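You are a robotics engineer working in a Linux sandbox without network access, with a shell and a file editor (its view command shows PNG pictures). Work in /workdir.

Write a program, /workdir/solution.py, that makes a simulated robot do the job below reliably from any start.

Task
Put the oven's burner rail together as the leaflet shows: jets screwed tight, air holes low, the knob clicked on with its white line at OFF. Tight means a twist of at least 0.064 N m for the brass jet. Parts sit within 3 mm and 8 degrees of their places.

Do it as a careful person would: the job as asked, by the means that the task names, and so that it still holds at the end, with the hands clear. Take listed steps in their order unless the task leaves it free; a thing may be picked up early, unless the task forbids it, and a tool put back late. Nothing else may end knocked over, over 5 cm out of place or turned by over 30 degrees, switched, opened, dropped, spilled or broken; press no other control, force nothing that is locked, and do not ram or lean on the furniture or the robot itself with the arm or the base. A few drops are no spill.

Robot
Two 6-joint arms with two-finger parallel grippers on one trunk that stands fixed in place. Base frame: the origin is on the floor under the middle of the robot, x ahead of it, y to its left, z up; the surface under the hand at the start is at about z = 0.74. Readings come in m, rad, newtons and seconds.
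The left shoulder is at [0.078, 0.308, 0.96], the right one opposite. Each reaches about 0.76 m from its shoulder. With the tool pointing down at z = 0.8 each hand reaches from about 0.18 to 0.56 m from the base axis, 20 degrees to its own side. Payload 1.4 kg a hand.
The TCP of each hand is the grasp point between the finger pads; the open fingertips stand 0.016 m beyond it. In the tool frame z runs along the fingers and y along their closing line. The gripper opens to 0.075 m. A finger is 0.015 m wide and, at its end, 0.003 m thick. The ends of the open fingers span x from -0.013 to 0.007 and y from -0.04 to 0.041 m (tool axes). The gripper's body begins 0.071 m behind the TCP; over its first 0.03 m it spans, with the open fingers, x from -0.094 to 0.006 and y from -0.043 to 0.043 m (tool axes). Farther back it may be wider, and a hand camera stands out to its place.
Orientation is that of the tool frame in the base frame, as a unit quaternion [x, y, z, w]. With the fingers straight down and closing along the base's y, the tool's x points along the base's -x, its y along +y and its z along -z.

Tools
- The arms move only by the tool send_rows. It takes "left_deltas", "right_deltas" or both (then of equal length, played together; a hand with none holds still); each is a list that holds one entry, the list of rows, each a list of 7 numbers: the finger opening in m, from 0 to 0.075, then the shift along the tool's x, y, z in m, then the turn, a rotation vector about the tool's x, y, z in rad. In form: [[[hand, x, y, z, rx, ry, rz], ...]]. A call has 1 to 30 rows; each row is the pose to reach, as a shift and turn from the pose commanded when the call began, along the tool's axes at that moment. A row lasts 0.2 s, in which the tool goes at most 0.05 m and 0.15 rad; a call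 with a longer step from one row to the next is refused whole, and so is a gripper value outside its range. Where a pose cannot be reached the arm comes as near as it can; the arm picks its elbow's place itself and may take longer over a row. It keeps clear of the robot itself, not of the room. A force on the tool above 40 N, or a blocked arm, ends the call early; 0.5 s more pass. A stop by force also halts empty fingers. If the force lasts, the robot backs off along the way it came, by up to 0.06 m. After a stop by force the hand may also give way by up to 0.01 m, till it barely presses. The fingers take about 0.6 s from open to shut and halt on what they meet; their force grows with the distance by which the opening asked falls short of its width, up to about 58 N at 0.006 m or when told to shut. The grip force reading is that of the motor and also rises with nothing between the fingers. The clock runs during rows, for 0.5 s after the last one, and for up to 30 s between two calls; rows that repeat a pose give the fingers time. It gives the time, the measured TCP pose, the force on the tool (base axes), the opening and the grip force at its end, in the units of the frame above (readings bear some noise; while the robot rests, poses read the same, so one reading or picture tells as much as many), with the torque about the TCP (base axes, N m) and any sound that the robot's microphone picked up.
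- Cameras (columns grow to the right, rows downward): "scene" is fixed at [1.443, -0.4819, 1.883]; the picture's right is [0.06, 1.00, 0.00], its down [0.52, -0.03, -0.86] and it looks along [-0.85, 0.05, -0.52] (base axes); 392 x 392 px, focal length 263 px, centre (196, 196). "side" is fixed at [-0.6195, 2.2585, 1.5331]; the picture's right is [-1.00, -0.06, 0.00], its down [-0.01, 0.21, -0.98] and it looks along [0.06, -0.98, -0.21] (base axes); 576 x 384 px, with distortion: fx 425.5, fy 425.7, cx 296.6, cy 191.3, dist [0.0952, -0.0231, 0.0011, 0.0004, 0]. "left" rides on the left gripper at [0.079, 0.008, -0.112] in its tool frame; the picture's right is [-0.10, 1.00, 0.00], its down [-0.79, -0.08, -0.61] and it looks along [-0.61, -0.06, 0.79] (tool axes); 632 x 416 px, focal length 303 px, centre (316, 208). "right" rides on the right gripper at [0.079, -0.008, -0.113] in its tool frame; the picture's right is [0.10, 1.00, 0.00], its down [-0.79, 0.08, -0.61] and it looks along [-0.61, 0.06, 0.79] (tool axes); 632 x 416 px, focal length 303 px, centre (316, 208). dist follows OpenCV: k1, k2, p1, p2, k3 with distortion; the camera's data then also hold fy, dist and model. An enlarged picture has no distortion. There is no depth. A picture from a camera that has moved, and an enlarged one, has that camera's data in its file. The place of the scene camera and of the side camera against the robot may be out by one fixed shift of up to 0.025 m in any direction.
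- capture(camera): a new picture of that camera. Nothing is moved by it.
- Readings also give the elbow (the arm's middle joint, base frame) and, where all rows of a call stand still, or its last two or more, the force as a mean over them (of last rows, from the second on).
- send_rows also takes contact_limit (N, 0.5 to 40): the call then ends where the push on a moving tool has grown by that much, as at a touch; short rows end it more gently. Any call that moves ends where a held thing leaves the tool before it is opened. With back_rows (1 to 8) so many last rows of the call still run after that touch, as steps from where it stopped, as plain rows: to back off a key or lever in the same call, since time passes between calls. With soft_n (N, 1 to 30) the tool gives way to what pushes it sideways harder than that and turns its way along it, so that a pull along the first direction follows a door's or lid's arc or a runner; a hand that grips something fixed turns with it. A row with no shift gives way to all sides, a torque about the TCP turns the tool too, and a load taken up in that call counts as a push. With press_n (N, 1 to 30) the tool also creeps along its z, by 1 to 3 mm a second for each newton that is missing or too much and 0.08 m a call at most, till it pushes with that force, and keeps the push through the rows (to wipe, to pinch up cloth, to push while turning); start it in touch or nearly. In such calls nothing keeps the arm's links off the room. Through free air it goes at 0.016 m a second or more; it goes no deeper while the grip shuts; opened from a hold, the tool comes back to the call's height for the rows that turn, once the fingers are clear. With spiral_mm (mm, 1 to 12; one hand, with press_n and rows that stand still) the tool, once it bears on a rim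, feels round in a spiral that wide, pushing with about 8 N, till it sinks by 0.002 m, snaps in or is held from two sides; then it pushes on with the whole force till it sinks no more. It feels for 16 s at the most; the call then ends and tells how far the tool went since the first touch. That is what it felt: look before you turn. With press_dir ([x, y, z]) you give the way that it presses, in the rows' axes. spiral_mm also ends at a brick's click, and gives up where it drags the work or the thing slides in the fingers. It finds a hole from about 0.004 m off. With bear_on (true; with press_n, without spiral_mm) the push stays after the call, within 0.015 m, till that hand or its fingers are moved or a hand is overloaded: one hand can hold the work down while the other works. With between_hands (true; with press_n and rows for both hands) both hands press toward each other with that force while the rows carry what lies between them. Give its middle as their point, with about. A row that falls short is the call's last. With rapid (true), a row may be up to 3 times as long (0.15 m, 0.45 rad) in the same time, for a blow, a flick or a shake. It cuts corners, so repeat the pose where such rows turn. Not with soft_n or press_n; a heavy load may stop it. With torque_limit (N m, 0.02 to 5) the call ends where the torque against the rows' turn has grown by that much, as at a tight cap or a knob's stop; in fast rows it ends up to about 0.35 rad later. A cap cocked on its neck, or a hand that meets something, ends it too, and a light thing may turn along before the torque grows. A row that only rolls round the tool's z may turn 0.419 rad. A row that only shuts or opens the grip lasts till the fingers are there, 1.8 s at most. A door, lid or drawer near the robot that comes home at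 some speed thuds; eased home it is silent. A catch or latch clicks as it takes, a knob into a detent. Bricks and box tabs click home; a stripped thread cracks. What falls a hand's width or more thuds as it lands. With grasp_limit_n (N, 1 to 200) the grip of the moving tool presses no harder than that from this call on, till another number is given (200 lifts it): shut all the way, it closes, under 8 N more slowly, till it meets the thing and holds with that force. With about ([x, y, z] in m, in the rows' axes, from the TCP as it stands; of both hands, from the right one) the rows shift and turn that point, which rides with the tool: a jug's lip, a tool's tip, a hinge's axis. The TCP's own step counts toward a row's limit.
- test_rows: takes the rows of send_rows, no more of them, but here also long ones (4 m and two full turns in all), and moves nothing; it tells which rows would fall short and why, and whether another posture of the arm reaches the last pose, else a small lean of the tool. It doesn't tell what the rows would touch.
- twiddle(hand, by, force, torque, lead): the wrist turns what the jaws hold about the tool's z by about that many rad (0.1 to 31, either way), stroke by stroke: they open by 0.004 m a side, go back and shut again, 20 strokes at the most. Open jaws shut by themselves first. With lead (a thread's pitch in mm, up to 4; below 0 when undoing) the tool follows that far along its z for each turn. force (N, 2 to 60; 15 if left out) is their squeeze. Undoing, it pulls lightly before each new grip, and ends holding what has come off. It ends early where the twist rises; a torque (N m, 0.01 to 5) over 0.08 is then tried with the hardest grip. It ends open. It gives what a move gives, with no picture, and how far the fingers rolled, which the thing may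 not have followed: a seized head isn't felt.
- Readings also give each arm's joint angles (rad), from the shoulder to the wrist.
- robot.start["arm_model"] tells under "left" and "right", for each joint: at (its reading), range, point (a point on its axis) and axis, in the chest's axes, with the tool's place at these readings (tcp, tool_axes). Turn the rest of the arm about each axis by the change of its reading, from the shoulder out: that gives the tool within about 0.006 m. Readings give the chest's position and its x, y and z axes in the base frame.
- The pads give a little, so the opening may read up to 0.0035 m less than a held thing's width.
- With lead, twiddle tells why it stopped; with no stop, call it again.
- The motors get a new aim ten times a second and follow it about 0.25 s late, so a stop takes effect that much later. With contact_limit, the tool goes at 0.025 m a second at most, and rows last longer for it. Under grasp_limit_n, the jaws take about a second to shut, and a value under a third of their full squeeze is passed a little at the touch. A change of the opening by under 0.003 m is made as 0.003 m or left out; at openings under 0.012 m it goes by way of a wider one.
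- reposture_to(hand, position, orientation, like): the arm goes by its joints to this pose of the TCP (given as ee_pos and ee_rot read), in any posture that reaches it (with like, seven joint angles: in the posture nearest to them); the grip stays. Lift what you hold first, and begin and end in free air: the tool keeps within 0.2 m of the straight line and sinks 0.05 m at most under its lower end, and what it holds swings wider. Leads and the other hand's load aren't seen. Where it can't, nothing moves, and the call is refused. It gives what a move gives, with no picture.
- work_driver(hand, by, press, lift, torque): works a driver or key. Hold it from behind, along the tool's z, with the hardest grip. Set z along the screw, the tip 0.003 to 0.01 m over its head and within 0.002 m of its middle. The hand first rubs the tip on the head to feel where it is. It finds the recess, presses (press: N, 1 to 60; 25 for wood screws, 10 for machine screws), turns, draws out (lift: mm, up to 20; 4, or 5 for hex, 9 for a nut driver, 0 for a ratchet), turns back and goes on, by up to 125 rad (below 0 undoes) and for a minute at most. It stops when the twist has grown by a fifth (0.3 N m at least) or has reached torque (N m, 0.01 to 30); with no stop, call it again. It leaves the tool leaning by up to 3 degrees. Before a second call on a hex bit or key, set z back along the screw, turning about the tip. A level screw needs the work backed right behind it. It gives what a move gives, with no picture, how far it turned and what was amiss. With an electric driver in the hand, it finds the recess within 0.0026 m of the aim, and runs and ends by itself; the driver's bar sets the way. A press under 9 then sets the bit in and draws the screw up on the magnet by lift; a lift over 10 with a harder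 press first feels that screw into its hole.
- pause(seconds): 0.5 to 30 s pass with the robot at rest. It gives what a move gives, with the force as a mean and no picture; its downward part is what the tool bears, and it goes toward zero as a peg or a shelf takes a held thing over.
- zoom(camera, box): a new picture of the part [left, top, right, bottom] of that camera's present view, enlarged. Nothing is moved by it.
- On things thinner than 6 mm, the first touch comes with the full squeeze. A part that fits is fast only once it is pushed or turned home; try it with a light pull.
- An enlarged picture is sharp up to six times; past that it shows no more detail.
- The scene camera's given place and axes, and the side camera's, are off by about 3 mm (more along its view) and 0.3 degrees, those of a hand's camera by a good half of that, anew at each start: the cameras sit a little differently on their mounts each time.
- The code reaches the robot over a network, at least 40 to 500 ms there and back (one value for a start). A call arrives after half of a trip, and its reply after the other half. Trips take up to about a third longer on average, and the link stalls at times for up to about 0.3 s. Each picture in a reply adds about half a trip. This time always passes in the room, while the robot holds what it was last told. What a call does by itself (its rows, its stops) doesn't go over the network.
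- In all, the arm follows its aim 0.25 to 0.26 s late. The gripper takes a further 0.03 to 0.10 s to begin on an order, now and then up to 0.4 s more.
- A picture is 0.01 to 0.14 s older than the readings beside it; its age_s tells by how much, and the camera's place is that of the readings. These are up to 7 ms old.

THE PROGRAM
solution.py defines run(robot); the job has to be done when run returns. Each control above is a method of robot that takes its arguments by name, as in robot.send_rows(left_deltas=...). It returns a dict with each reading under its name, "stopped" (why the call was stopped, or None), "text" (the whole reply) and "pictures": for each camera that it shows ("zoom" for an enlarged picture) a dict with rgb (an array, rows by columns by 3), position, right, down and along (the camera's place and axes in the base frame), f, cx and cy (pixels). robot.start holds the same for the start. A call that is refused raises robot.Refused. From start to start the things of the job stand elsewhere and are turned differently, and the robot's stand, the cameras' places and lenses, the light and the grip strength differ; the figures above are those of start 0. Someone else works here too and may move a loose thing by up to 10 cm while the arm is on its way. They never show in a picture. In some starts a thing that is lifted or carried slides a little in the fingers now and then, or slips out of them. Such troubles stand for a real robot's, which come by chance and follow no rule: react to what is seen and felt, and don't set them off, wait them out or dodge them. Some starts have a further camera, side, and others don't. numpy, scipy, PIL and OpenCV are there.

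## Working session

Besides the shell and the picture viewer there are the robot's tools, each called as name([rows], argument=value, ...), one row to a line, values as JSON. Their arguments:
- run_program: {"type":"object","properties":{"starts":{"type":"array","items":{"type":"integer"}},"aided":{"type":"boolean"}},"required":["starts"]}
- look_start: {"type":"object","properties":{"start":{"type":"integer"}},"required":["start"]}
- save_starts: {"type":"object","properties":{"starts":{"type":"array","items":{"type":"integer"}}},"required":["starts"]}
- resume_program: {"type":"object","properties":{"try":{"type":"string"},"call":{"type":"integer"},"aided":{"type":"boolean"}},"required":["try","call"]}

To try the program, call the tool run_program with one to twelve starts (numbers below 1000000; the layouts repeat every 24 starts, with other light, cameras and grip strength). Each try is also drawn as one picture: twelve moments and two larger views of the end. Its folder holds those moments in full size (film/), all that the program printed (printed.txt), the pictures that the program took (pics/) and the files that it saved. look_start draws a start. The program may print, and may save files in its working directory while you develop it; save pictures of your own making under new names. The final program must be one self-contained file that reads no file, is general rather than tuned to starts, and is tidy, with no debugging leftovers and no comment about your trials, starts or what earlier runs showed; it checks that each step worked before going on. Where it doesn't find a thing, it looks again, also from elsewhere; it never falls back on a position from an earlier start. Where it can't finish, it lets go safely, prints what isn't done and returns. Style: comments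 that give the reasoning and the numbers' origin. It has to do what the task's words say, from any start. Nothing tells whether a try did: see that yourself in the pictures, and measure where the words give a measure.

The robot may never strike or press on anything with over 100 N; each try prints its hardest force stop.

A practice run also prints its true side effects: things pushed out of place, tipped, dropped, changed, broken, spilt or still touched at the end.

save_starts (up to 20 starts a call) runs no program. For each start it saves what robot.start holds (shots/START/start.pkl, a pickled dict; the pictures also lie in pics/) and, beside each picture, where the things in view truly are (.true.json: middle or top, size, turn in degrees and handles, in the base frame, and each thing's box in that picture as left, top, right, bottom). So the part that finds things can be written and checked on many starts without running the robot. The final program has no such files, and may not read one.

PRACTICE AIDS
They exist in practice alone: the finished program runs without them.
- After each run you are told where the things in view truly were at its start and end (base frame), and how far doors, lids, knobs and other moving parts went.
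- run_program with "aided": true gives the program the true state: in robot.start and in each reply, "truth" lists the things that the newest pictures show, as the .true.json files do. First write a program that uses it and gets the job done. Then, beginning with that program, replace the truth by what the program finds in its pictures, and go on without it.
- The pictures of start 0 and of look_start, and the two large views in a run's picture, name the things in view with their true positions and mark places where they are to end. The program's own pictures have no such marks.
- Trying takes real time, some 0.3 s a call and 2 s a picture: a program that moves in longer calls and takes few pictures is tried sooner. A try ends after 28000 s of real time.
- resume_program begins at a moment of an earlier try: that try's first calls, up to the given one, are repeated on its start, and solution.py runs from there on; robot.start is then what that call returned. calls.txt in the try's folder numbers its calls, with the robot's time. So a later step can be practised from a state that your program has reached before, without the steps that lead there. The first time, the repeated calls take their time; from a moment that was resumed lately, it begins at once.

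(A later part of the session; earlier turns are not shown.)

```bash
cd /workdir && cat src/h_job.py
```

```text
# ---------------------------------------------------------------------------- the job

# Hand poses as (x, y, z, azimuth, tilt). From the surveys the two cameras cover all the table in reach.
PARK = {"left": (0.23, 0.50, 0.97, 0, 0), "right": (0.27, -0.42, 0.97, 0, 0)}
SURVEY = {"left": [(0.41, 0.26, 0.96, 0, 0.22), (0.47, 0.36, 0.96, 0, 0.35), (0.34, 0.33, 0.96, 0, 0.1), (0.26, 0.3, 0.96, 0, 0), PARK["left"]],
          "right": [(0.41, -0.05, 0.96, 0.15, 0.22), (0.45, -0.14, 0.96, 0.15, 0.35), (0.34, -0.08, 0.96, 0.15, 0.1), (0.26, -0.08, 0.96, 0.15, 0)]}
CARRY_GRIP = 40     # N
SCREW_GRIP = 38     # N; the pads then slip on a jet at 0.2 to 0.6 N m, which its thread bears
TWIST = 0.15        # N m beyond the wrist's friction: over twice the 0.064 that counts as tight
KNOB_TWIST = 0.3    # N m; the knob turns on its shaft at about 0.15
THREAD = 3.8 * MM   # how far a jet sinks in its three turns
SOCKET = 12 * MM    # how far a tube reaches into a burner head
MISSES = 3          # after so many vain visits to its seat, a part is set down and taken anew
SEARCHES = 4        # after so many vain searches in a row, a part is taken to be off the table
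PATIENCE = 30       # steps for one seat; it takes 2 to 7 when all goes well


class Job:
    def __init__(self, robot):
        self.robot, self.world = robot, World(Calibration())
        self.arms = [Arm(robot, side, self.world.calibration) for side in ("left", "right")]
        self.planner, self.scout = Planner(self.world, self.arms), Scout(self.world)
        self.hold, self.parked, self.views, self.bound_for, self.searches = None, set(), [], None, 0
        places = zip(("first", "middle", "last"), STUDS, (LONG_TUBE, SHORT_TUBE, LONG_TUBE), (LARGE_HEAD, SMALL_HEAD, LARGE_HEAD))
        jets, tubes, heads = [], [], []
        for place, stud, tube, head in places:
            jets.append(Seat(place + " jet", JET, stud + UP * THREAD, 9 * MM - THREAD, home=stud))
            tubes.append(Seat(place + " mixer tube", tube, stud, JET.height, base=jets[-1]))
            heads.append(Seat(place + " burner head", head, stud + UP * (tube.height - SOCKET), SOCKET, base=tubes[-1]))
        self.seats = [*jets, *tubes, *heads, Seat("knob", KNOB, SHAFT + UP * 7 * MM, 5.3 * MM, home=SHAFT + UP * 0.6 * MM)]

    # ------------------------------------------------------------------------ getting about

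    def travel(self, arm, goal):
        """Take a hand to a pose, once the other one is out of the way."""
        for other in self.arms:
            if other is not arm:
                self.park(other)
        self.parked.discard(arm)
        self.bound_for = arm, arm.reach(goal)
        arm.follow(self.planner.route(arm, goal, self.hold))

    def park(self, arm):
        if arm not in self.parked:
            *place, azimuth, tilt = PARK[arm.side]
            arm.follow(self.planner.route(arm, Pose(place, pointing(azimuth, tilt))))
            self.parked.add(arm)

    def rise(self, arm, height):
        arm.follow(arm.straight(raised(arm, arm.pose, arm.pose.p[2] + height), 0.015))

    def survey(self, thorough=False):
        for arm in self.arms:
            for *place, azimuth, tilt in SURVEY[arm.side]:
                arm.grip = 0.075
                self.travel(arm, Pose(place, pointing(azimuth, tilt)))
                view = self.scout.scan(arm, thorough)
                if arm.side in self.world.calibration.sighted:
                    self.views.append(view)
                if thorough and not self.scout.missing():
                    return

    def look_around(self, point, distance):
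        """Take a hand to one place after another from which a point shows."""
        for arm, hand in self.planner.lookouts(point, distance):
            arm.grip = 0.075
            self.travel(arm, hand)
            yield arm

    def find_all(self):
        """Look for what is missing: round where it was last seen, then over the whole table."""
        for shape in self.scout.missing():
            if shape in self.scout.trail and shape in self.scout.missing():
                for arm in self.look_around(np.r_[self.scout.trail[shape][:2], TABLE], 0.17):
                    self.scout.scan(arm, True)
                    if shape not in self.scout.missing():
                        break
        if self.scout.missing():
            self.survey(True)
        self.searches = self.searches + 1 if self.scout.missing() else 0
        if self.searches:
            self.scout.doubts.clear()
            raise Mishap("not found: " + ", ".join(shape.name for shape in self.scout.missing()))

    # ------------------------------------------------------------------------ handling a part

    def fetch(self, seat):
        """Pick up a part for a seat or, if none can be got at, the part that stands nearest to one."""
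        self.find_all()
        loose = self.world.loose()
        wanted = [part for part in loose if part.shape is seat.shape]
        plan = self.planner.plan(wanted, seat) or self.planner.plan(wanted, seat, (-SKEW, SKEW))
        for part in wanted if plan is None else []:
            if way := self.planner.raking(part):
                return self.rake(part, *way)
        apart = {part: min(np.linalg.norm(part.mid - other.mid) for other in wanted) for part in loose if part not in wanted}
        for part in sorted(apart, key=apart.get):
            if plan is None and apart[part] < 0.12:
                plan = self.planner.plan([part], self.seat_for(part.shape))
        if plan is None:
            for part in wanted:   # perhaps it isn't lying as it seemed to
                self.scout.forget(part)
            raise Mishap(f"no hand can get at the {seat.shape.name}")
        DEBUG('plan', plan[1], plan[0])
        part = plan[1].part
        if part.votes or part.circled or part.shape is KNOB and elevation(part.pose) < 75 * DEG:
            return self.pick(*plan)
        # Which way round it is decides how to take it. If no side tells, a look in the fingers or at another spot will.
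        part.circled = True
        for arm in itertools.islice(self.look_around(part.mid, 0.1), 4):
            if not self.scout.check(arm, part):
                return self.scout.forget(part)
            if part.votes:
                return

    def seat_for(self, shape):
        return next(seat for seat in self.seats if seat.shape is shape and not seat.part)

    def approach(self, arm, part, hand):
        """Come down to a pose that was planned about a part, corrected by two looks from above.
        Gives that pose; or None if what they show spoils the plan."""
        planned, above = part.pose, clearing(hand, part)
        self.travel(arm, raised(arm, hand, hand.p[2] + above + 0.035))
        self.scout.scan(arm)
        for close in (False, True):
            if close:
                arm.settle(hand.shifted(UP * above))
                if not self.scout.check(arm, part):
                    self.scout.forget(part)
            # The hand follows the part's shift and its turn about the upright.
            shift, turned = part.mid - planned @ part.shape.mid, part.pose.minus(planned)[3:]
            hand, planned = hand.swung(UP * turned[2], part.mid - shift).shifted(shift), part.pose
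            changed = part not in self.world.parts or np.linalg.norm(shift) > 0.02 or np.linalg.norm(turned) > 30 * DEG
            if changed or not self.planner.allows(arm, hand, arm.grip):
                DEBUG('replan', shift, turned)
                if close or not changed:   # so that the same plan doesn't come up for ever
                    self.planner.troubled.append(self.bound_for)
                return None
        arm.settle(hand, 2.5 * MM, 2.2 * MM)
        return hand

    def rake(self, part, hold, hand, pull):
        """Draw a part away from a wall: one finger goes off the wall's edge, down behind the part, and on."""
        arm, hold.arm.grip = hold.arm, opening_for(hold.width)
        DEBUG('rake', arm.side, hp(hand), mm(pull))
        if hand := self.approach(arm, part, hand):
            arm.press([(hand.shifted(pull * (on, on, down)), 0) for on, down in ((0.15, 0.1), (0.25, 0.6), (0.45, 1), (0.7, 1), (1, 1))])
            DEBUG('at', arm, hand.shifted(pull))
            part.pose = part.pose.shifted(0.7 * pull * (1, 1, 0))
            self.rise(arm, clearing(arm.pose, part) + 0.01)
            if not self.scout.check(arm, part):
                self.scout.forget(part)

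    def pick(self, hand, hold):
        arm, part = hold.arm, hold.part
        arm.grip = opening_for(hold.width)
        if not self.approach(arm, part, hand):
            return
        hold.close_at(arm.pose)
        self.world.parts.remove(part)
        self.hold = hold
        arm.set_grip(0, CARRY_GRIP)
        DEBUG('grip', arm)
        if abs(arm.opening - hold.width) > 5 * MM:
            self.scout.forget(self.let_go(part.pose))
            raise Mishap(f"the fingers didn't close on the {part.shape.name} as planned")
        arm.load = part.shape.weight
        self.scout.trail.pop(part.shape, None)
        self.rise(arm, 0.025)

    def let_go(self, pose):
        """Open the fingers on a part that will rest at this pose, and lift them clear."""
        arm, part = self.hold.arm, self.hold.part
        part.pose, part.circled, width, self.hold = pose, False, self.hold.width, None
        self.world.parts.append(part)
        arm.load = 0.0
        arm.set_grip(opening_for(width))
        self.rise(arm, clearing(arm.pose, part) + 0.01)
        return part

    def set_down(self):
        """Put the held part on the table so that it can be taken up in a better way."""
        hold, arm, seat = self.hold, self.hold.arm, self.seat_for(self.hold.shape)
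        _, hand, then = self.planner.setting(hold, seat, arm.pose.p)
        if hand is None:
            raise Mishap(f"no place to set the {hold.shape.name} down")
        DEBUG('set', hand, then)
        self.travel(arm, hand.shifted(UP * 0.03))
        arm.settle(hand.shifted(UP * 0.02))
        planned = hand @ hold.pose
        with contextlib.suppress(Mishap):   # if it doesn't show well, the gentle push finds the table all the same
            self.scout.measure_hold(arm.look(arm.pose @ hold.pose @ hold.shape.mid, hold.shape.size + hold.slack() / 2 + 0.012), hold)
        # If it has pivoted in the fingers, the hand makes up for that as far as it can.
        better = planned @ hold.pose.inv()
        hand = better if self.planner.allows(arm, better, opening_for(hold.width)) else hand
        lowest = min((hand @ hold.pose @ hold.shape.skin)[:, 2].min(), (hand @ TIPS)[:, 2].min())
        arm.press([(hand.shifted(UP * (TABLE + gap * MM - lowest)), push) for gap, push in ((12, 0), (4, 0), (-1, 0.5))])
        DEBUG('at', arm, hand)
        self.planner.rested.append(Part(hold.shape, hold.part.pose))
        part = self.let_go(then.pose)
        # If it seemed the right way round and yet didn't go on, it is made out afresh.
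        suspect, seat.misses = part.votes > 0 and seat.misses >= MISSES, 0
        if suspect or not self.scout.check(arm, part):
            self.scout.forget(part)

    def mount(self, seat, hand):
        """Lower the held part onto its seat by sight, and let go once it is seen to be on."""
        hold, arm = self.hold, self.hold.arm
        seat.misses += 1
        spin = Pose(R=self.world.rail.R.T @ hand.R @ hold.pose.R)
        self.travel(arm, raised(arm, hand, hand.p[2] + seat.guide + 0.025 + hold.slack()))
        if hold.slack():
            self.scout.measure_hold(arm.look(arm.pose @ hold.pose.p, hold.shape.height), hold)
            hand = self.world.rail @ Pose(seat.foot) @ spin @ hold.pose.inv()
            if not self.planner.allows(arm, hand, opening_for(hold.width)):
                raise Mishap(f"the {seat.name} has slipped in the fingers")
        for gap in (0.022, 0.007):
            arm.settle(hand.shifted(UP * (seat.guide + gap)))
            target, _ = self.scout.measure_seat(arm, seat, hold)
            hand = target @ spin @ hold.pose.inv()
            if np.linalg.norm((hand.p - arm.pose.p)[:2]) > 0.025 or not self.planner.allows(arm, hand, opening_for(hold.width)):
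                raise Mishap(f"the way to the {seat.name}'s seat has changed")
        if hold.part.votes <= 0:
            seat.misses = MISSES
            raise Mishap(f"the {seat.name} may be the wrong way round")
        centred = False
        for force in (3, 4.5, 6, 8):   # an outstretched arm needs more to give way sideways
            if not centred:
                arm.settle(hand.shifted(UP * (seat.guide + 0.005)), 1.2 * MM)
            # Down into the chamfer, then a light push, and only then the rest of the way.
            arm.press([(hand.shifted(UP * (seat.guide * share + gap * MM)), force * push)
                       for share, gap, push in ((1, 1, 0), (1, -2, 0), (1, -2, 0.5), (1, -2, 1), (0.5, -1, 1), (0, 0, 1))[3 * centred:]])
            DEBUG('at', arm, hand)
            target, _ = self.scout.measure_seat(arm, seat, hold)
            hand = target @ spin @ hold.pose.inv()
            off = (arm.pose @ hold.pose).p - target.p
            DEBUG('seated', seat, off)
            if off[2] < min(0.55 * seat.guide, 6 * MM) and np.hypot(*off[:2]) < 3 * MM:
                break
            if not self.planner.allows(arm, hand, opening_for(hold.width)):
                raise Mishap(f"the {seat.name} has slipped in the fingers")
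            centred = not centred and np.hypot(*off[:2]) < 1.5 * MM and off[2] < seat.guide
            if not centred:
                self.rise(arm, max(seat.guide - off[2], 0) + 0.006)
        else:
            raise Mishap(f"the {seat.name} didn't go on")
        if seat.shape is KNOB:
            # It may be on without a click having been heard, so whatever happens it is let go, not pulled at.
            with contextlib.suppress(Mishap):
                self.click_on(hand)
        seat.done = seat.shape is not JET
        seat.part, hold.part.seat = hold.part, seat
        self.let_go(seat.pose(self.world.rail))
        self.confirm(seat, arm)

    def click_on(self, hand):
        """The knob's spring clip takes at 18 to 28 N; the push grows until it does."""
        arm, arm.snapped = self.hold.arm, False
        for force in (18, 24, 30, 34):
            if not arm.snapped:
                arm.press([(hand, force * share) for share in (0.4, 0.8, 1)])
                DEBUG('at', arm, hand)

    def standing(self, seat, arm):
        """The pose of a part put on its seat, and the nudge from there to where the seat's part
        is seen; None unless it sits squarely there."""
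        try:
            target, view = self.scout.measure_seat(arm, seat)
        except Mishap:
            return None
        spread = spread_of(np.array([2, 2, 4]), np.array([3, 3, 6]))
        found = locate(view, seat.shape, spun(seat.shape, target), spread, 0.012, self.world.things(seat.part)[1:])
        DEBUG('standing', seat, found, target)
        off = found.pose.minus(target)
        seat.part.count(mark_vote(view, seat.shape, found.pose))
        highest = (seat.home - seat.foot)[2] * seat.done + (2.5 if seat.shape is JET or seat.shape is KNOB else 3.5) * MM
        square = np.hypot(*off[:2]) < 3 * MM and off[2] < highest and np.hypot(*off[3:5]) < 8 * DEG
        return (target, off) if found.match > 0.8 * GOOD and square and seat.part.votes > 0 else None

    def confirm(self, seat, arm=None):
        """Make sure that a seat's part sits right. It counts as loose again only if three views agree."""
        arms = itertools.chain([arm] if arm else [], self.look_around(seat.part.mid, 0.1))
        for arm in itertools.islice(arms, 3):
            if seen := self.standing(seat, arm):
                return seen
        part, seat.part, seat.done = seat.part, None, False
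        part.seat = None
        if not arm or not self.scout.check(arm, part):
            self.scout.forget(part)
        raise Mishap(f"the {seat.name} doesn't sit right")

    def aligned(self, seat, arm, hands):
        """Hand poses about a jet, corrected by sight. The arm's error differs along the stroke,
        so the jet is measured from both ends and the middle."""
        marks, sights = [len(hands) - 1, len(hands) // 2, 0], []
        for k in marks:
            self.travel(arm, hands[k].shifted(UP * 0.025))
            seen = self.standing(seat, arm)
            if not seen:
                self.planner.troubled.append(self.bound_for)
                self.confirm(seat)
                raise Mishap(f"the {seat.name} doesn't show from where it is to be turned")
            sights.append((arm.q, arm.pose.inv() @ seen[0].p))
        errors = [arm.pose_at(q) @ point - self.world.rail @ seat.foot for q, point in sights]
        DEBUG('errors', errors)
        shifts = np.vander(np.arange(len(hands)), 3) @ np.polyfit(marks, errors, 2)
        return [hand.shifted(shift) for hand, shift in zip(hands, shifts)]

    def screw(self, seat):
        """Turn a jet stroke by stroke until it stops one stroke and, gripped anew, the next at its start."""
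        arm, hands = self.planner.strokes(seat)
        DEBUG('strokes', arm, hands)
        arm.grip = opening = opening_for(2 * JET.radius)
        hands = self.aligned(seat, arm, hands)
        forth, start = [arm.reach(hand) for hand in hands], hands[0]
        trim, stopped, tight = np.zeros(3), False, False
        # The thread takes three turns; five allow for strokes that slip.
        for _ in range(int(5 * 2 * np.pi / STROKE_STEP / (len(hands) - 1)) + 2):
            off = arm.pose.p - start.p
            if np.hypot(*off[:2]) > 4.5 * MM or abs(off[2]) > 3.5 * MM:
                arm.settle(start, 3 * MM, 3 * MM)
            arm.set_grip(0, SCREW_GRIP)
            DEBUG('stroke0', arm, start)
            if abs(arm.opening - 2 * JET.radius) > 4 * MM:
                arm.set_grip(opening)
                break
            # Unless it bears down, the wandering arm may lift the jet off before the thread has caught.
            before, stopped = stopped, arm.follow(forth[1:], push=2.5, torque_limit=TWIST)
            reached = np.argmin(np.linalg.norm(forth - arm.q, axis=1))
            DEBUG('stroke1', arm, hands[reached], stopped, int(reached))
            arm.set_grip(opening)
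            if tight := before and stopped and reached <= 3:
                break
            # The way back is a little higher. It ends about as far off each time, so that is allowed for.
            arm.follow([arm.reach(hands[k].shifted(trim * (1 - k / (reached + 1)) + UP * min(1.5 * k, 5) * MM))
                        for k in range(reached, -1, -1)])
            trim = np.clip(trim + 0.6 * (start.p - arm.pose.p), -8 * MM, 8 * MM)
        self.rise(arm, 0.03)
        _, off = self.confirm(seat, arm)
        if not tight or off[2] > -0.4 * THREAD:
            raise Mishap(f"the {seat.name} isn't down and tight")
        seat.done = True

    def turn_to_off(self, seat, twist):
        """Turn the clicked-on knob by its fin, which is seen to stand askew by twist."""
        seat.part.pose = seat.pose(self.world.rail) @ Pose(R=turn(UP * twist))
        picks = [pick for pick in self.planner.picks(seat.part) if pick[2].width < KNOB.radius]
        if not picks:
            raise Mishap("no hand can get at the knob's fin")
        _, hand, hold = picks[0]
        arm, hold.arm.grip = hold.arm, opening_for(hold.width)
        self.travel(arm, hand.shifted(UP * 0.025))
        seen = self.standing(seat, arm)
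        if not seen:
            raise Mishap("the knob doesn't show from where it is to be turned")
        knob = seen[0].nudged(seen[1] * (1, 1, 1, 0, 0, 1))
        hand = knob @ hold.pose.inv()
        arm.settle(hand, 2 * MM, 2.5 * MM)
        arm.set_grip(0, CARRY_GRIP)
        arm.follow([arm.reach(hand.swung(-UP * seen[1][5] * k / 8, knob.p)) for k in range(1, 9)], torque_limit=KNOB_TWIST)
        arm.set_grip(opening_for(hold.width))
        self.rise(arm, 0.03)

    # ------------------------------------------------------------------------ the whole

    def step(self, seat):
        if self.hold:
            cost, hand = self.planner.mounting(self.hold, seat) if self.hold.shape is seat.shape else (np.inf, None)
            return self.mount(seat, hand) if np.isfinite(cost) and seat.misses < MISSES and not seat.part else self.set_down()
        return self.screw(seat) if seat.part else self.fetch(seat)

    def recover(self):
        """After a mishap: shun its pose, note a part that has left the fingers, and get the hands clear."""
        if self.bound_for:
            self.planner.troubled.append(self.bound_for)
        if self.hold and self.hold.arm.opening < self.hold.width - 5 * MM:
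            self.hold.part.pose = self.hold.arm.pose @ self.hold.pose
            self.scout.forget(self.hold.part)
            self.hold.arm.load, self.hold = 0.0, None
        for arm in self.arms:
            if arm not in self.parked:
                with contextlib.suppress(Mishap):
                    if not self.hold and arm.grip == 0:
                        arm.set_grip(min(arm.opening + SPARE, 0.075))
                    self.rise(arm, float(np.clip(TABLE + 0.2 - arm.pose.p[2], 0, 0.035)))

    def take_stock(self):
        self.survey()
        self.find_all()
        self.world.carve(self.views)

    def inspect(self):
        """Whether the finished rail is right as it is. A head at its height vouches for the tube under it."""
        for seat in self.seats[-4:]:
            try:
                _, off = self.confirm(seat)
            except Mishap:
                if seat.base and not seat.part:
                    self.confirm(seat.base)
                raise
        if abs(off[5]) < 4 * DEG:   # half of what is allowed
            return True
        self.turn_to_off(seat, off[5])
        return False

    def run(self):
        """Take the next open step until none is left. Gives the last mishap if one step fails too often."""
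        tries, inspected = collections.Counter(), False
        while not inspected:
            seat = next((seat for seat in self.seats if not seat.done), None)
            tries[seat] += 1
            try:
                if self.world.table is None:
                    self.take_stock()
                elif seat:
                    self.step(seat)
                else:
                    inspected = self.inspect()
                if tries[seat] > PATIENCE and not inspected:
                    raise Mishap("no way was found")
            except (Mishap, np.linalg.LinAlgError) as mishap:
                DEBUG('mishap', mishap)
                self.recover()
                if tries[seat] > PATIENCE or self.searches >= SEARCHES:
                    return mishap
        return None

    def withdraw(self):
        """Put down what is still held, and take both hands out of the way."""
        with contextlib.suppress(Mishap):
            if self.hold:
                self.set_down()
        with contextlib.suppress(Mishap):
            if self.hold:   # with no better place for it, it is lowered onto whatever lies below
                arm, pose = self.hold.arm, self.hold.arm.pose @ self.hold.pose
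                drop = (pose @ self.hold.shape.skin)[:, 2].min() - self.world.floor(pose.p)
                arm.follow(arm.straight(arm.pose.shifted(-UP * drop)), contact_limit=10)
        with contextlib.suppress(Mishap):
            if self.hold:
                self.let_go(self.hold.arm.pose @ self.hold.pose)
        for arm in self.arms:
            with contextlib.suppress(Mishap):
                self.park(arm)


def run(robot):
    job = Job(robot)
    trouble = job.run()
    job.withdraw()
    if trouble:
        undone = ", ".join(seat.name for seat in job.seats if not seat.done) or "the last look over the rail"
        print(f"Stopped: {trouble}. Not done: {undone}.")
    else:
        print("The burner rail is put together.")
```

```bash
cd /workdir && cat src/a_geom.py src/b_shapes.py
```

```text
import collections
import contextlib
import functools
import itertools

import cv2
import numpy as np
from scipy import ndimage, signal
from scipy.spatial import Delaunay, KDTree
from scipy.spatial.transform import Rotation

MM = 0.001
DEG = np.pi / 180
EX, EY, UP = np.eye(3)


# ---------------------------------------------------------------------------- geometry

def turn(vector):
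    return Rotation.from_rotvec(vector).as_matrix()


def turn_vector(R):
    return Rotation.from_matrix(R).as_rotvec()


def unit(v):
    return v / (np.linalg.norm(v, axis=-1, keepdims=True) + 1e-12)


def wrap(angle):
    return (angle + np.pi) % (2 * np.pi) - np.pi


def heading(v):
    return np.arctan2(v[1], v[0])


def level(angle):
    return np.array([np.cos(angle), np.sin(angle), 0.0])


def elevation(pose):
    """Angle of a thing's z axis above the level: 90 degrees when it stands upright."""
    return np.arcsin(np.clip(pose.R[2, 2], -1, 1))


class Pose:
    """A rigid placement. pose @ pose chains two, pose @ points maps points."""

    def __init__(self, p=(0, 0, 0), R=np.eye(3)):
        self.p, self.R = np.array(p, float), R

    def __matmul__(self, other):
        if isinstance(other, Pose):
            return Pose(self @ other.p, self.R @ other.R)
        return np.asarray(other, float) @ self.R.T + self.p

    def inv(self):
        return Pose(-self.p @ self.R, self.R.T)

    def shifted(self, d):
        return Pose(self.p + d, self.R)

    def nudged(self, e):
        """Shifted by e[:3] and turned about its own origin by e[3:], in the outer axes."""
        return Pose(self.p + e[:3], turn(e[3:]) @ self.R)

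    def swung(self, vector, about):
        Q = turn(vector)
        return Pose(about + Q @ (self.p - about), Q @ self.R)

    def minus(self, other):
        """The nudge that takes other to self."""
        return np.r_[self.p - other.p, turn_vector(self.R @ other.R.T)]


def stations(length, step):
    n = max(2, int(length / step))
    return (np.arange(n)[:, None] + 0.5) / n


def line(a, b, step):
    a, b = np.asarray(a, float), np.asarray(b, float)
    points = a + stations(np.linalg.norm(b - a), step) * (b - a)
    return points, np.broadcast_to(unit(b - a), points.shape)


class Block:
    """A box with rounded edges, sizes in mm."""

    def __init__(self, xs, ys, zs, rounding=0.0, drawn="all"):
        lo, hi = np.array([xs, ys, zs], float).T * MM
        self.mid, self.half, self.r, self.drawn = (lo + hi) / 2, (hi - lo) / 2, rounding * MM, drawn

    def gap(self, X):
        d = np.abs(X - self.mid) - self.half + self.r
        return np.linalg.norm(np.maximum(d, 0), axis=-1) + np.minimum(d.max(-1), 0) - self.r

    def skin(self):
        return self.mid + self.half * np.array(list(itertools.product((-1, 1), repeat=3)))

    def edges(self, eye, step):
        """Only edges against the background: a rounded crease has no sharp line."""
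        core = self.half - self.r
        for a, b, c in {"all": ((0, 1, 2), (1, 0, 2), (2, 0, 1)), "top": ((0, 1, 2), (1, 0, 2)), "none": ()}[self.drawn]:
            for sb, sc in ((1, 1), (-1, 1), (1, -1), (-1, -1))[:4 if self.drawn == "all" else 2]:
                p, run = self.mid.copy(), np.eye(3)[a] * core[a]
                p[[b, c]] += sb * core[b], sc * core[c]
                vb, vc = sb * (eye - p)[b], sc * (eye - p)[c]
                if (vb > 0) != (vc > 0) and core[a] > MM:
                    p[[b, c]] += self.r * unit(np.array([sb * abs(vc), sc * abs(vb)]))
                    yield line(p - run, p + run, step)


class Cone:
    """An upright cylinder or cone from (radius, height) to (radius, height), in mm."""

    def __init__(self, foot, top, at=(0, 0)):
        (self.r0, self.z0), (self.r1, self.z1) = np.array([foot, top], float) * MM
        self.at = np.r_[at, 0] * MM
        self.slope = (self.r1 - self.r0) / (self.z1 - self.z0)

    def gap(self, X):
        X = X - self.at
        r, z, height = np.hypot(X[..., 0], X[..., 1]) - self.r0, X[..., 2] - self.z0, self.z1 - self.z0
        side = (r - self.slope * np.clip(z, 0, height)) / np.hypot(1, self.slope)
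        nearest = np.clip((z + self.slope * r) / (1 + self.slope ** 2), 0, height)   # on the mantle
        return np.where(side > 0, np.hypot(r - self.slope * nearest, z - nearest), np.maximum(side, np.maximum(-z, z - height)))

    def skin(self):
        shares = np.linspace(0, 1, 2 + int((self.z1 - self.z0) / (15 * MM)))
        return np.array([self.at + level(a) * (self.r0 + s * (self.r1 - self.r0)) + UP * (self.z0 + s * (self.z1 - self.z0))
                         for s in shares for a in np.arange(0, 360, 22.5) * DEG])

    def edges(self, eye, step):
        e = eye - self.at
        cos = (self.r0 + self.slope * (e[2] - self.z0)) / (np.hypot(e[0], e[1]) + 1e-9)
        for sign in (1, -1) if abs(cos) < 0.95 else ():
            out = level(heading(e) + sign * np.arccos(cos))
            yield line(self.at + out * self.r0 + UP * self.z0, self.at + out * self.r1 + UP * self.z1, step)


class Ring:
    """A level circle that shows as an edge (radius and height in mm)."""

    def __init__(self, r, z, at=(0, 0)):
        self.r, self.mid = r * MM, np.r_[at, z] * MM

    def edges(self, eye, step):
        a = 2 * np.pi * stations(2 * np.pi * self.r, min(step, self.r / 2))
        yield self.mid + self.r * (np.cos(a) * EX + np.sin(a) * EY), np.cos(a) * EY - np.sin(a) * EX


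class Patch:
    """A printed level rectangle, in mm."""

    def __init__(self, xs, ys, z):
        self.corners = np.array([(xs[i], ys[j], z) for i, j in ((0, 0), (1, 0), (1, 1), (0, 1))]) * MM

    def edges(self, eye, step):
        for k in range(4):
            yield line(self.corners[k - 1], self.corners[k], step)


class Placed:
    """A shape at a pose, as a piece of a larger one. It only hides other edges."""

    def __init__(self, shape, pose):
        self.shape, self.pose = shape, pose

    def gap(self, X):
        return self.shape.gap(self.pose.inv() @ X)

    def skin(self):
        return self.pose @ self.shape.skin

    def edges(self, eye, step):
        return ()


class Shape:
    """A thing as a set of such pieces, within a given radius of its z axis and a height."""

    def __init__(self, name, radius, height, pieces):
        self.name, self.radius, self.height, self.pieces = name, radius * MM, height * MM, pieces
        self.solids = [piece for piece in pieces if hasattr(piece, "gap")]
        self.skin = np.concatenate([solid.skin() for solid in self.solids])
        self.mid = UP * self.height / 2
        self.size = np.hypot(self.radius, self.height / 2)

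    def gap(self, X):
        """Distance of points from the surface, negative inside."""
        return np.min([solid.gap(X) for solid in self.solids], axis=0)

    def edges(self, eye, step):
        found = [edge for piece in self.pieces for edge in piece.edges(eye, step)]
        return tuple(np.concatenate(column) for column in zip(*found))

    def yellow(self, X):
        """Which edge points show as a step in yellowness."""
        return np.zeros(len(X), bool)


class Loose(Shape):
    """A loose part. holds: (height on its axis, width, direction of the closing line or None
    for any), in mm. rests: (elevation of its axis, turn about it) in which it can lie, the usual
    first. lean: how far it may lean when let go and still come to stand. Angles in degrees.
    weight: in N. flip: the half turn that only a mark on the part tells, if there is one."""

    def __init__(self, name, radius, height, pieces, holds, rests, lean, weight, flip=None):
        super().__init__(name, radius, height, pieces)
        self.rests, self.lean, self.weight, self.flip = np.array(rests) * DEG, lean * DEG, weight, flip
        self.holds = [(z * MM, width * MM, across) for z, width, across in holds]
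        self.round = all(across is None or across is UP for _, _, across in holds)

    def resting(self, spot, R):
        """The pose of this orientation with the middle over a spot and the lowest point on it."""
        return Pose(np.r_[spot[:2] - (R @ self.mid)[:2], spot[2] - (self.skin @ R[2]).min()], R)


# ---------------------------------------------------------------------------- the things
# Sizes were measured in the hand cameras' pictures, weights by how far they make the arm sag.

TABLE = 0.74

# The rail's frame: x along the bar, y from the valve toward the bar (which is OFF), z = 0 on the table.
STUDS = [np.array([x, 30, 38]) * MM for x in (-85, 0, 85)]   # their feet, on the bar
SHAFT = np.array([42.6, -36, 29.5]) * MM                     # its foot, on the valve block


class Rail(Shape):
    BAR = Block((-120.2, 120.2), (12.7, 47.1), (10.3, 38.5), 4.3)

    def __init__(self, mounted=()):
        super().__init__("burner rail", 150, 47, [
            Block((-135, 135), (-65, 65), (0, 9.7), 1.5, "top"),   # base plate
            self.BAR,
            Block((14, 71), (-64.6, -7.6), (10, 28.9), 0, "none"),   # valve block ...
            Patch((13.7, 71.3), (-64.9, -7.3), 29.2),                # ... and its white top
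            Patch((-110, -10), (-53.1, -17.1), 10.4),                # label
            Block((-136, -120), (22, 38), (15, 32), 0, "none"),      # brass inlet
            Block((38, 47), (-8, 13), (15, 26), 0, "none"),          # brass pipe to the valve
            Cone((2.9, 29), (2.9, 40), (42.6, -36)), Ring(1.9, 41.8, (42.6, -36)),
            *(piece for x in (-85, 0, 85) for piece in
              (Cone((3.9, 38), (3.9, 46), (x, 30)), Ring(2.9, 47, (x, 30)), Ring(3.9, 38.3, (x, 30)))),
            *mounted])

    def yellow(self, X):
        """The bar's edges: by brightness, the leaflet's dark foot just behind them would pass for one."""
        return np.abs(self.BAR.gap(X)) < 0.05 * MM


RAIL = Rail()
JET = Loose("brass jet", 9, 22, [
    Cone((8.9, 0), (8.95, 16)), Cone((8.95, 16), (3.9, 22)), Ring(4.9, 0), Ring(8.9, 0), Ring(8.95, 16), Ring(3.9, 22)],
    [(11, 18, None), (11, 22, UP)], [(0, 0), (90, 0), (-90, 0), (-40, 0)],
    22, 0.3, Pose(UP * 16 * MM, turn(EX * np.pi)))
LONG_TUBE, SHORT_TUBE = TUBES = [Loose(name + " mixer tube", 12.4, h, [
    Cone((12.35, 0), (12.35, h)), Ring(12.35, 0), Ring(9.4, 0), Ring(12.35, h), Ring(9.4, h)],
    [(z, 24.7, None) for z in heights] + by_ends, [(90, 0), (0, 0)], 8, h / 80, Pose(UP * h * MM, turn(EX * np.pi)))
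    for name, h, heights, by_ends in (("long", 75, (55, 38, 20), []), ("short", 50, (36, 18), [(25, 50, UP)]))]
AIR_HOLE, AIR_HOLE_RADIUS = 24 * MM, 3.95 * MM   # above a tube's lower end
LARGE_HEAD, SMALL_HEAD = (Loose(name + " burner head", r, 26, [
    Cone((18, 0), (18, 14)), Cone((r, 14), (r, 23)), Cone((r, 23), (0.6 * r, 26)), Ring(18, 0), Ring(r, 14), Ring(r, 23)],
    [(17, 2 * r, None)], [(90, 0), (-90, 0), (0, 0), (tipped, 0)], 25, weight)
    for name, r, tipped, weight in (("large", 28, 40, 1.5), ("small", 21, 14, 1.0)))
KNOB = Loose("gas knob", 17, 26, [
    Cone((16.9, 0), (16.9, 8)), Ring(16.9, 0), Ring(16.9, 8), Block((-6, 6), (-16, 16), (8, 26), 2, "top"),
    Patch((-1.35, 1.35), (2, 14.8), 26.1)],
    [(18, 12, EX), (18, 32, EY), (8, 34, None)],
    [(90, 0), (-31, 0), (-31, 180), (-3, 90), (-3, -90), (-90, 0)], 42, 0.1, Pose(R=turn(UP * np.pi)))
BRASS = [SMALL_HEAD, JET]
KIT = {JET: 3, LONG_TUBE: 2, SHORT_TUBE: 1, LARGE_HEAD: 2, SMALL_HEAD: 1, KNOB: 1}

# The hand, in the tool frame.
PAD = np.array([1.2, 0, 11]) * MM                    # where a part's axis should cross the pads
TIPS = np.array([[7, 0, 16], [-4.5, 0, 16]]) * MM    # the corners of the fingers' ends
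CAMERA = np.array([79, 0, -112]) * MM


def finger_gap(X, opening):
    """Distance of points from the fingers and the gripper's body, roughly."""
    x, y, z = X[..., 0], np.abs(X[..., 1]) - opening / 2, X[..., 2]
    back = 16 * MM - z
    finger = np.max([x - 7 * MM, (-x - 4.5 * MM - 0.92 * back) / 1.36, -x - 94 * MM, -y, y - 3 * MM - 0.3 * back, -back], axis=0)
    body = np.max([x - 9 * MM, -x - 94 * MM, np.abs(X[..., 1]) - 60 * MM, z + 58 * MM], axis=0)
    return np.minimum(finger, body)


def behind_hand(X, eye, opening):
    """Which points the hand hides from its own camera."""
    length = np.linalg.norm(X - eye, axis=-1, keepdims=True)
    steps = np.linspace(0.07, 0.16, 31)[:, None, None]
    return (finger_gap(eye + np.minimum(steps, length - MM) * (X - eye) / length, opening) < 0.4 * MM).any(0)


@functools.lru_cache
def hand_skin(opening_mm):
    """Points on the hand, and the room that each needs: the tips are placed by sight, while an
    error of 3 degrees moves a point the more the farther back it is."""
    points = [(x, side * (opening_mm / 2 + y), 16 - back) for back in (0, 5, 12, 20, 30, 40, 52, 64, 76)
              for x in np.linspace(7, -4.5 - 0.92 * back, 2 + back // 12) for y in (0, 3 + 0.28 * back) for side in (1, -1)]
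    points += [(x, y, z) for x in np.linspace(-94, 7, 8) for y in np.linspace(-45, 45, 7) for z in (-66, -85, -105, -130)
               if z == -66 or x in (-94, 7) or abs(y) == 45]
    around = unit(np.array([v for v in itertools.product((-1, 0, 1), repeat=3) if any(v)]))
    points = np.concatenate([np.array(points) * MM, CAMERA + around * (22, 28, 22) * MM, CAMERA - (0.04, 0, 0) + around * 16 * MM])
    return points, 1.5 * MM + 0.05 * np.hypot(points[:, 0], points[:, 2] - 16 * MM)
```

```bash
cd /workdir && cat src/c_view.py
```

```text
# ---------------------------------------------------------------------------- seeing

RAY = np.geomspace(0.7, 110, 30)[:, None, None] * MM   # where a line of sight is tested
YELLOW = unit(np.array([1, 1, -2]))                    # in red, green and blue


def screened(X, eye, things):
    """Which points these things hide from an eye."""
    sight, screen = X + RAY * unit(eye - X), np.zeros(len(X), bool)
    for shape, pose in things:
        near = np.linalg.norm(sight - pose @ shape.mid, axis=-1) < shape.size
        if near.any():
            hidden = np.zeros(near.shape, bool)
            hidden[near] = shape.gap(pose.inv() @ sight[near]) < -0.1 * MM
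            screen |= hidden.any(0)
    return screen


class View:
    """A picture with the true place of its camera, as well as that is known."""

    def __init__(self, picture, eye, hand, opening):
        self.rgb, self.eye, self.hand, self.opening = picture["rgb"], eye, hand, opening
        self.f, self.centre = picture["f"], np.array([picture["cx"], picture["cy"]]) - 0.5
        self.extent = np.array(self.rgb.shape[1::-1])
        # In logarithms a step of colour is as high in shadow as in light; the 20 grey
        # levels keep the grain of black areas from counting.
        self.log = np.log(self.rgb.astype(np.float32) + 20)
        self.blurs = {}

    def blurred(self, sigma):
        if sigma not in self.blurs:
            self.blurs[sigma] = cv2.GaussianBlur(self.log, (0, 0), sigma)
        return self.blurs[sigma]

    def pixels(self, X):
        d = self.eye.inv() @ X
        return self.centre + self.f * d[..., :2] / np.maximum(d[..., 2:], MM)

    def pixel_size(self, point):
        return max((point - self.eye.p) @ self.eye.R[:, 2], 0.03) / self.f

    def rays(self, u):
        return np.concatenate([(u - self.centre) / self.f, np.ones(u.shape[:-1] + (1,))], -1) @ self.eye.R.T

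    def on_plane(self, u, z):
        rays = self.rays(u)
        return self.eye.p + rays * (z - self.eye.p[2]) / np.minimum(rays[..., 2:], -1e-3)

    def sample(self, image, u):
        u = u.astype(np.float32)
        return cv2.remap(image, u[..., 0], u[..., 1], cv2.INTER_LINEAR, borderMode=cv2.BORDER_REPLICATE)

    def open_to(self, X, others=()):
        """Which points are in the picture and hidden neither by the fingers nor by others."""
        u = self.pixels(X)
        seen = ((u > 4) & (u < self.extent - 5)).all(-1) & ~behind_hand(self.hand.inv() @ X, self.hand.inv() @ self.eye.p, self.opening)
        return seen & ~screened(X, self.eye.p, others)

    def outline(self, shape, pose, others=(), spacing=7):
        """Visible edge points in the shape's frame, their pixels and their normals in the picture."""
        step = spacing * self.pixel_size(pose @ shape.mid)
        points, tangents = shape.edges(pose.inv() @ self.eye.p, step)
        X = pose @ points
        u = self.pixels(X)
        run = self.pixels(pose @ (points + tangents * step / spacing)) - u
        keep = self.open_to(X, [(shape, pose), *others]) & (np.linalg.norm(run, axis=1) > 0.2)
        return points[keep], u[keep], unit(run[keep])[:, ::-1] * (1, -1)

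    def find_edges(self, u, normals, reach, yellow):
        """Offset along each normal to the best edge within reach pixels, and that edge's height.
        At the points marked yellow, only the step in yellowness counts as height."""
        s = np.arange(-reach - 2, reach + 2.1, 0.5)
        image, profile = self.blurred(0.9 if reach < 7 else 1.6), 0
        for aside in (-2, 0, 2):
            at = (u + aside * normals[:, ::-1] * (1, -1))[:, None] + s[:, None] * normals[:, None]
            profile = profile + self.sample(image, at) / 3
        steps, s = profile[:, 4:] - profile[:, :-4], s[2:-2]
        rise = np.linalg.norm(steps, axis=2)
        a, b, c = rise[:, :-2], rise[:, 1:-1], rise[:, 2:]
        height = np.where(yellow[:, None], ndimage.maximum_filter1d(np.abs(steps[:, 1:-1] @ YELLOW), 7), b)
        merit = np.sqrt(height) * ((b >= a) & (b > c)) * np.exp(-0.5 * (s[1:-1] / (0.8 * reach)) ** 2)
        k = np.arange(len(u)), merit.argmax(1)
        offset = s[1:-1][k[1]] + 0.25 * (a - c)[k] / np.minimum((a - 2 * b + c)[k], -1e-9)
        return offset, height[k] * (merit[k] > 0)


def edge_field(image, faint):
    """Direction of an image's edges, as a complex number of the doubled angle (so that light-dark and
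    dark-light count alike). Its length is near 1 where the slope per pixel is well above faint."""
    g = (cv2.Sobel(image, -1, 1, 0) + 1j * cv2.Sobel(image, -1, 0, 1)) / 8
    return ((g * g).sum(2) / ((np.abs(g) ** 2).sum(2) + faint ** 2)).astype(np.complex64)


def shares(u, spacing):
    """How much each point of an outline counts. Rings seen edge-on heap their points on one
    line, which would otherwise outvote all the rest."""
    return 3 / np.maximum(KDTree(u).query_ball_point(u, 1.2 * spacing, return_length=True), 3)


def grain(shape):
    """The step (m) in which a shape is sought."""
    return max(0.5 * MM, shape.size / 70)


def search(view, shape, guesses, spread, radius, others):
    """Slide the outline of each guess over the picture, up to radius (m) from where it is
    expected. Gives the guesses moved to their best match, best first."""
    mid = guesses[0] @ shape.mid
    scale = max(1.0, grain(shape) / view.pixel_size(mid))
    n = int(radius / view.pixel_size(mid) / scale) + 1
    small = cv2.resize(view.log, None, fx=1 / scale, fy=1 / scale, interpolation=cv2.INTER_AREA)
    field = np.pad(edge_field(cv2.GaussianBlur(small, (0, 0), 0.9), 0.05), n + 2)
    ranked, prior = [], np.linalg.inv(spread[:3, :3])
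    for guess in guesses:
        _, u, normals = view.outline(shape, guess, others, spacing=2.5 * scale)
        total = np.zeros((2 * n + 1, 2 * n + 1), np.complex64)
        weights = shares(u, 2.5 * scale)
        for (col, row), normal, weight in zip(np.round((u + 0.5) / scale - 0.5).astype(int) + 2, normals, weights):
            total += field[row:row + 2 * n + 1, col:col + 2 * n + 1] * np.complex64(weight * complex(*normal) ** -2)
        row, col = np.unravel_index(total.real.argmax(), total.shape)
        mid = guess @ shape.mid
        ray = view.rays(view.pixels(mid) + scale * np.array([col - n, row - n]))
        there = view.eye.p + ray * (ray @ prior @ (mid - view.eye.p)) / (ray @ prior @ ray)   # the likeliest point on it
        ranked.append((total.real.max() / (weights.sum() + 8), guess.shifted(there - mid)))
    return [pose for _, pose in sorted(ranked, key=lambda entry: -entry[0])]


class Fit:
    """A measured pose, its covariance, and the share of the outline that lies on edges."""

    def __init__(self, pose, cov=None, match=0.0, count=0):
        self.pose, self.cov, self.match, self.count = pose, cov, match, count


def fit(views, shape, guess, spread, reach, others=(), start=None):
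    """Draw the outline of a shape onto the edges in the views, from the guess or another start within
    reach (m) of them. spread is the covariance of the guess; it holds what the pictures can't tell."""
    pose, prior = start or guess, np.linalg.inv(spread)
    for shrink in (1, 0.7, 0.5, 0.35, 0.2, 0.1, 0.1):
        rows = []
        for view in views:
            points, u, normals = view.outline(shape, pose, others)
            if len(points):
                size = view.pixel_size(pose @ shape.mid)
                within = int(np.clip(reach * shrink / size, 3, 40))
                offset, height = view.find_edges(u, normals, within, shape.yellow(points))
                slopes = [((view.pixels(pose.nudged(e) @ points) - u) * normals).sum(1) / 1e-5 for e in 1e-5 * np.eye(6)]
                # Neighbouring points share their errors (0.4 px of grain, 0.12 mm of shape),
                # so each is given three times that.
                error = np.full(len(u), np.hypot(0.4, 0.12 * MM / size))
                rows.append(np.column_stack([*slopes, offset, height, error, np.maximum(within / 4, error), shares(u, 7)]))
        if sum(map(len, rows)) < 12:
            return Fit(guess)
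        rows = np.concatenate(rows)
        A, (offset, height, error, slack, share) = rows[:, :6], rows[:, 6:].T
        clear = height ** 2 / (height ** 2 + 0.06 ** 2)
        step = np.zeros(6)
        for _ in range(5):
            weight = clear / (1 + ((offset - A @ step) / (1.5 * slack)) ** 2) ** 2 / (3 * error) ** 2
            cov = np.linalg.inv(A.T * weight @ A + prior)
            step = cov @ (A.T * weight @ offset - prior @ pose.minus(guess))
        pose = pose.nudged(step)
    on_edge = clear * np.exp(-0.5 * ((offset - A @ step) / (1.5 * error)) ** 2)
    # A thing of another size fits too, at another distance; so a long way from the guess counts against it.
    way = pose.minus(guess)
    return Fit(pose, cov, np.average(on_edge, weights=share) - 0.01 * max(way @ prior @ way - 6, 0), len(rows))


def best_of(fits):
    return max(fits, key=lambda found: found.match)


def locate(view, shape, guesses, spread, radius, others=()):
    """The best Fit of a shape within radius (m) of some guesses."""
    return best_of(fit([view], shape, pose, spread, 3.5 * grain(shape), others)
                   for pose in search(view, shape, guesses, spread, radius, others)[:3])


def spread_of(shift_mm, turn_deg, axes=np.eye(3)):
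    """A covariance from standard deviations along and about some axes."""
    Q = np.kron(np.eye(2), axes)
    return Q @ np.diag(np.r_[np.ones(3) * shift_mm * MM, np.ones(3) * turn_deg * DEG] ** 2) @ Q.T


def mantle(view, shape, pose, heights, cell, others=()):
    """The near side of a tube unrolled into a picture with a row for each height, and where that is in view."""
    facing = heading(pose.inv() @ view.eye.p)
    rim = np.array([level(facing + a) for a in np.arange(-1.15, 1.15, cell / shape.radius)]) * shape.radius
    X = pose @ (rim + UP * heights[:, None, None])
    return view.sample(view.blurred(0.9), view.pixels(X)), view.open_to(X.reshape(-1, 3), others).reshape(X.shape[:2])


def lying_tube(shape, pose):
    return shape in TUBES and abs(elevation(pose)) < 45 * DEG


def vetted(view, shape, found, others):
    """A Fit with its match corrected if it is a lying tube's. Steel mirrors the wood, which blurs that outline,
    while any two parallel lines fit it. What marks it are streaks that run along it and stop at both its ends."""
    if not lying_tube(shape, found.pose):
        return found
    image, seen = mantle(view, shape, found.pose, np.arange(-6 * MM, shape.height + 6.5 * MM, MM), MM, others)
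    grey = np.ma.array(image.mean(-1), mask=~seen)[9:-9]
    along, across = np.abs(grey[3:] - grey[:-3]).mean(), np.abs(grey[:, 3:] - grey[:, :-3]).mean()
    steps = [np.ma.array(np.linalg.norm(image[a] - image[b], axis=1), mask=~(seen[a] & seen[b])).mean() for a, b in ((1, 11), (-2, -12))]
    # On real ones, grey changes at least twice as fast across as along, and colour by 0.3 or more at an end.
    streaked = seen.mean() > 0.2 and across > 1.6 * along + 0.015 and all(np.ma.filled(step, 1) > 0.22 for step in steps)
    return Fit(found.pose, found.cov, (found.match + 0.1) * bool(streaked), found.count)


def air_hole(view, shape, pose):
    """How far below a tube's middle an air hole shows, or 0. On the unrolled mantle it is a circle."""
    cell = 0.5 * MM
    heights = np.arange(AIR_HOLE - 8 * MM, shape.height - AIR_HOLE + 8 * MM, cell)
    image, seen = mantle(view, shape, pose, heights, cell)
    field = edge_field(image, 0.02) * seen
    rows, cols = np.mgrid[-10:11, -10:11] * cell
    ring = np.exp(-0.5 * ((np.hypot(rows, cols) - AIR_HOLE_RADIUS) / (0.7 * cell)) ** 2)
    score = signal.fftconvolve(field, ring / ring.sum() * np.exp(-2j * np.arctan2(rows, cols)), "same").real.max(1)
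    near = np.abs(heights - heights[score.argmax()]) < 1.5 * cell
    below = shape.height / 2 - np.average(heights[near], weights=score[near] - score[near].min() + 1e-6)
    return below * (score.max() > 0.5 and abs(abs(below) - shape.height / 2 + AIR_HOLE) < 1.5 * MM)


def white_line(view, shape, pose):
    """How much more green than 3 mm to either side the red knob shows where its white line should be."""
    X = pose @ (np.array([[(x, y, 26.2) for y in range(5, 13)] for x in np.arange(-4.5, 4.6, 0.5)]) * MM)
    green = view.sample(view.blurred(0.9), view.pixels(X))[..., 1]
    seen = view.open_to(X.reshape(-1, 3), [(shape, pose)]).reshape(green.shape).all(0)
    # Doubled, since the line is often in the hand's shadow.
    return 2 * max(((green[6:-6] - np.maximum(green[:-12], green[12:])) * seen).mean(1).max(), 0)


def mark_vote(view, shape, pose):
    """1 if a part's mark clearly shows where this pose has it, -1 if at the other end, else 0."""
    if shape.flip is None:
        return 0
    poses = pose, pose @ shape.flip
    if shape in TUBES:   # the short one's holes are just 1 mm off its middle; they are measured to 0.25 mm
        lead, least = air_hole(view, shape, pose), 0.4 * MM
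    elif shape is JET:   # its marks are the bore and the cone, which make 0.1 to 0.25 of the outline's match
        here, there = (fit([view], shape, p, spread_of(2, 2), MM).match for p in poses)
        lead, least = here - there, 0.05
    else:
        here, there = (white_line(view, shape, p) for p in poses)
        lead, least = here - there, 0.2 + min(here, there)
    return int(np.sign(lead)) * (abs(lead) > least)


@functools.lru_cache(8)
def colours(view):
    """Masks of a whole picture. Yellowness (log green - log blue) is the same all over the wood,
    in light and shade: 0.25 above that of the grey gripper. Brass lies 0.4 higher still."""
    log = cv2.GaussianBlur(np.log(view.rgb.astype(np.float32) + 8), (0, 0), 1.0)
    red, yellow, light = log[..., 0] - log[..., 1], log[..., 1] - log[..., 2], log[..., 1]
    u = np.mgrid[2:view.extent[0]:4, 2:view.extent[1]:4].T
    far = view.eye.p + 0.3 * unit(view.rays(u)).reshape(-1, 3)
    hand = behind_hand(view.hand.inv() @ far, view.hand.inv() @ view.eye.p, view.opening).reshape(u.shape[:2])
    hand = cv2.resize(hand.astype(np.uint8), tuple(view.extent)) > 0
    above_grey = yellow - np.median(yellow[hand])
    wood = (above_grey > 0.1) & (above_grey < 0.5) & ~hand
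    wood |= not wood.any()
    red, yellow, light = (x - np.median(x[wood]) for x in (red, yellow, light))
    clear = ~ndimage.binary_dilation(hand, iterations=6)
    glare = (view.rgb[..., 0] > 240) & (above_grey > 0.03) & (yellow < 0)   # overexposed wood loses its colour
    wood = ((np.abs(yellow) < 0.11) & (np.abs(red) < 0.15) | glare) & ~hand
    return {"wood": wood, "not wood": ~wood, "clear": clear,
            "brass": (yellow > 0.22) & (red < 0.45), "red": (red > 0.4) & (yellow < 0.15),
            "grey": (yellow < -0.11) & (red < 0.1) & (light < -0.25)}


def silhouette(view, solids, pose, rim):
    """Mask of a thing in a picture, widened by rim (m)."""
    mask = np.zeros(view.rgb.shape[:2], np.uint8)
    for solid in solids:
        X = pose @ solid.skin()
        if ((view.eye.inv() @ X)[:, 2] > 0.02).all():
            hull = cv2.convexHull(view.pixels(X).astype(np.int32))
            cv2.fillConvexPoly(mask, hull, 1)
            cv2.polylines(mask, [hull], True, 1, 1 + int(2 * rim / view.pixel_size(X.mean(0))))
    return mask > 0


def blobs(view, colour, things, sizes):
    """The pixels of each patch of a colour that no known thing explains, that lies among wood
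    or known things, and that is from sizes[0] to sizes[1] (m) long."""
    masks = colours(view)
    known = erased = np.zeros(view.rgb.shape[:2], bool)
    for shape, pose in things:
        known = known | silhouette(view, shape.solids, pose, 5 * MM)
        # On the rail's dark plate, brass and red still stand out.
        erased = erased | silhouette(view, shape.solids[shape is RAIL and colour in ("brass", "red"):], pose, 5 * MM)
    mask = ndimage.binary_closing(masks[colour] & masks["clear"] & ~erased, iterations=2)
    labels, count = ndimage.label(ndimage.binary_opening(ndimage.binary_fill_holes(mask)))
    for label in range(1, count + 1):
        blob = labels == label
        u = np.argwhere(blob)[:, ::-1].astype(float)
        point = view.on_plane(u.mean(0), TABLE + 0.02)
        length = np.ptp(u, axis=0).max() * view.pixel_size(point)
        if sizes[0] < length < sizes[1] and 0.1 < point[0] < 0.85 and -0.55 < point[1] < 0.75:
            around = ndimage.binary_dilation(blob, iterations=8) & ~ndimage.binary_dilation(blob, iterations=3) & masks["clear"]
            if not things or (masks["wood"] | known)[around].mean() > 0.5:
                yield u


def mouths(view, things, least):
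    """Pixels at which the dark bore of an upright tube may show. Steel mirrors the wood, so colour
    doesn't find it; but redrawn as seen from above, the bore is a dark circle of known size. least: the
    share of that circle that must be an edge from dark to light."""
    cell, bore = 1.5 * MM, 9.4 * MM
    X = np.array([0.12, -0.5, TABLE + 0.06]) + cell * np.moveaxis(np.mgrid[:450, :800, :1][..., 0], 0, -1)
    u = view.pixels(X)
    clear = colours(view)["clear"].copy()
    for shape, pose in things:
        if shape is not RAIL:
            clear &= ~silhouette(view, shape.solids, pose, 3 * MM)
    flat = view.sample(view.blurred(0.9), u).mean(-1)
    slope = np.array(np.gradient(flat))
    slope /= np.hypot(np.hypot(*slope), 0.04)
    offsets = np.mgrid[-9:10, -9:10] * cell
    ring = np.exp(-0.5 * ((np.hypot(*offsets) - bore) / (0.6 * cell)) ** 2)
    score = sum(cv2.filter2D(g, -1, ring * d / bore / ring.sum()) for g, d in zip(slope, offsets))
    score *= view.sample(clear.astype(np.float32), u) * ((u > 0) & (u < view.extent)).all(-1)
    peaks = (score > least) & (score == ndimage.maximum_filter(score, 15))
    return u[peaks]


def spun(shape, pose):
    """A pose and, where that shows, the same turned about its axis by up to 40 degrees."""
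    return [pose] if shape.round else [pose @ Pose(R=turn(UP * a * DEG)) for a in range(-40, 41, 8)]


def lying_at(shape, rests, spot):
    """The poses in which a part may rest at a spot, in 36 headings where that shows."""
    headings = np.arange(36) * (5 if shape in TUBES else 10) * DEG
    return [shape.resting(spot, turn(UP * a) @ turn(EY * (np.pi / 2 - rise)) @ turn(UP * spin)) for rise, spin in rests
            for a in ([0] if shape.round and abs(rise) > 1.5 else headings)]
```

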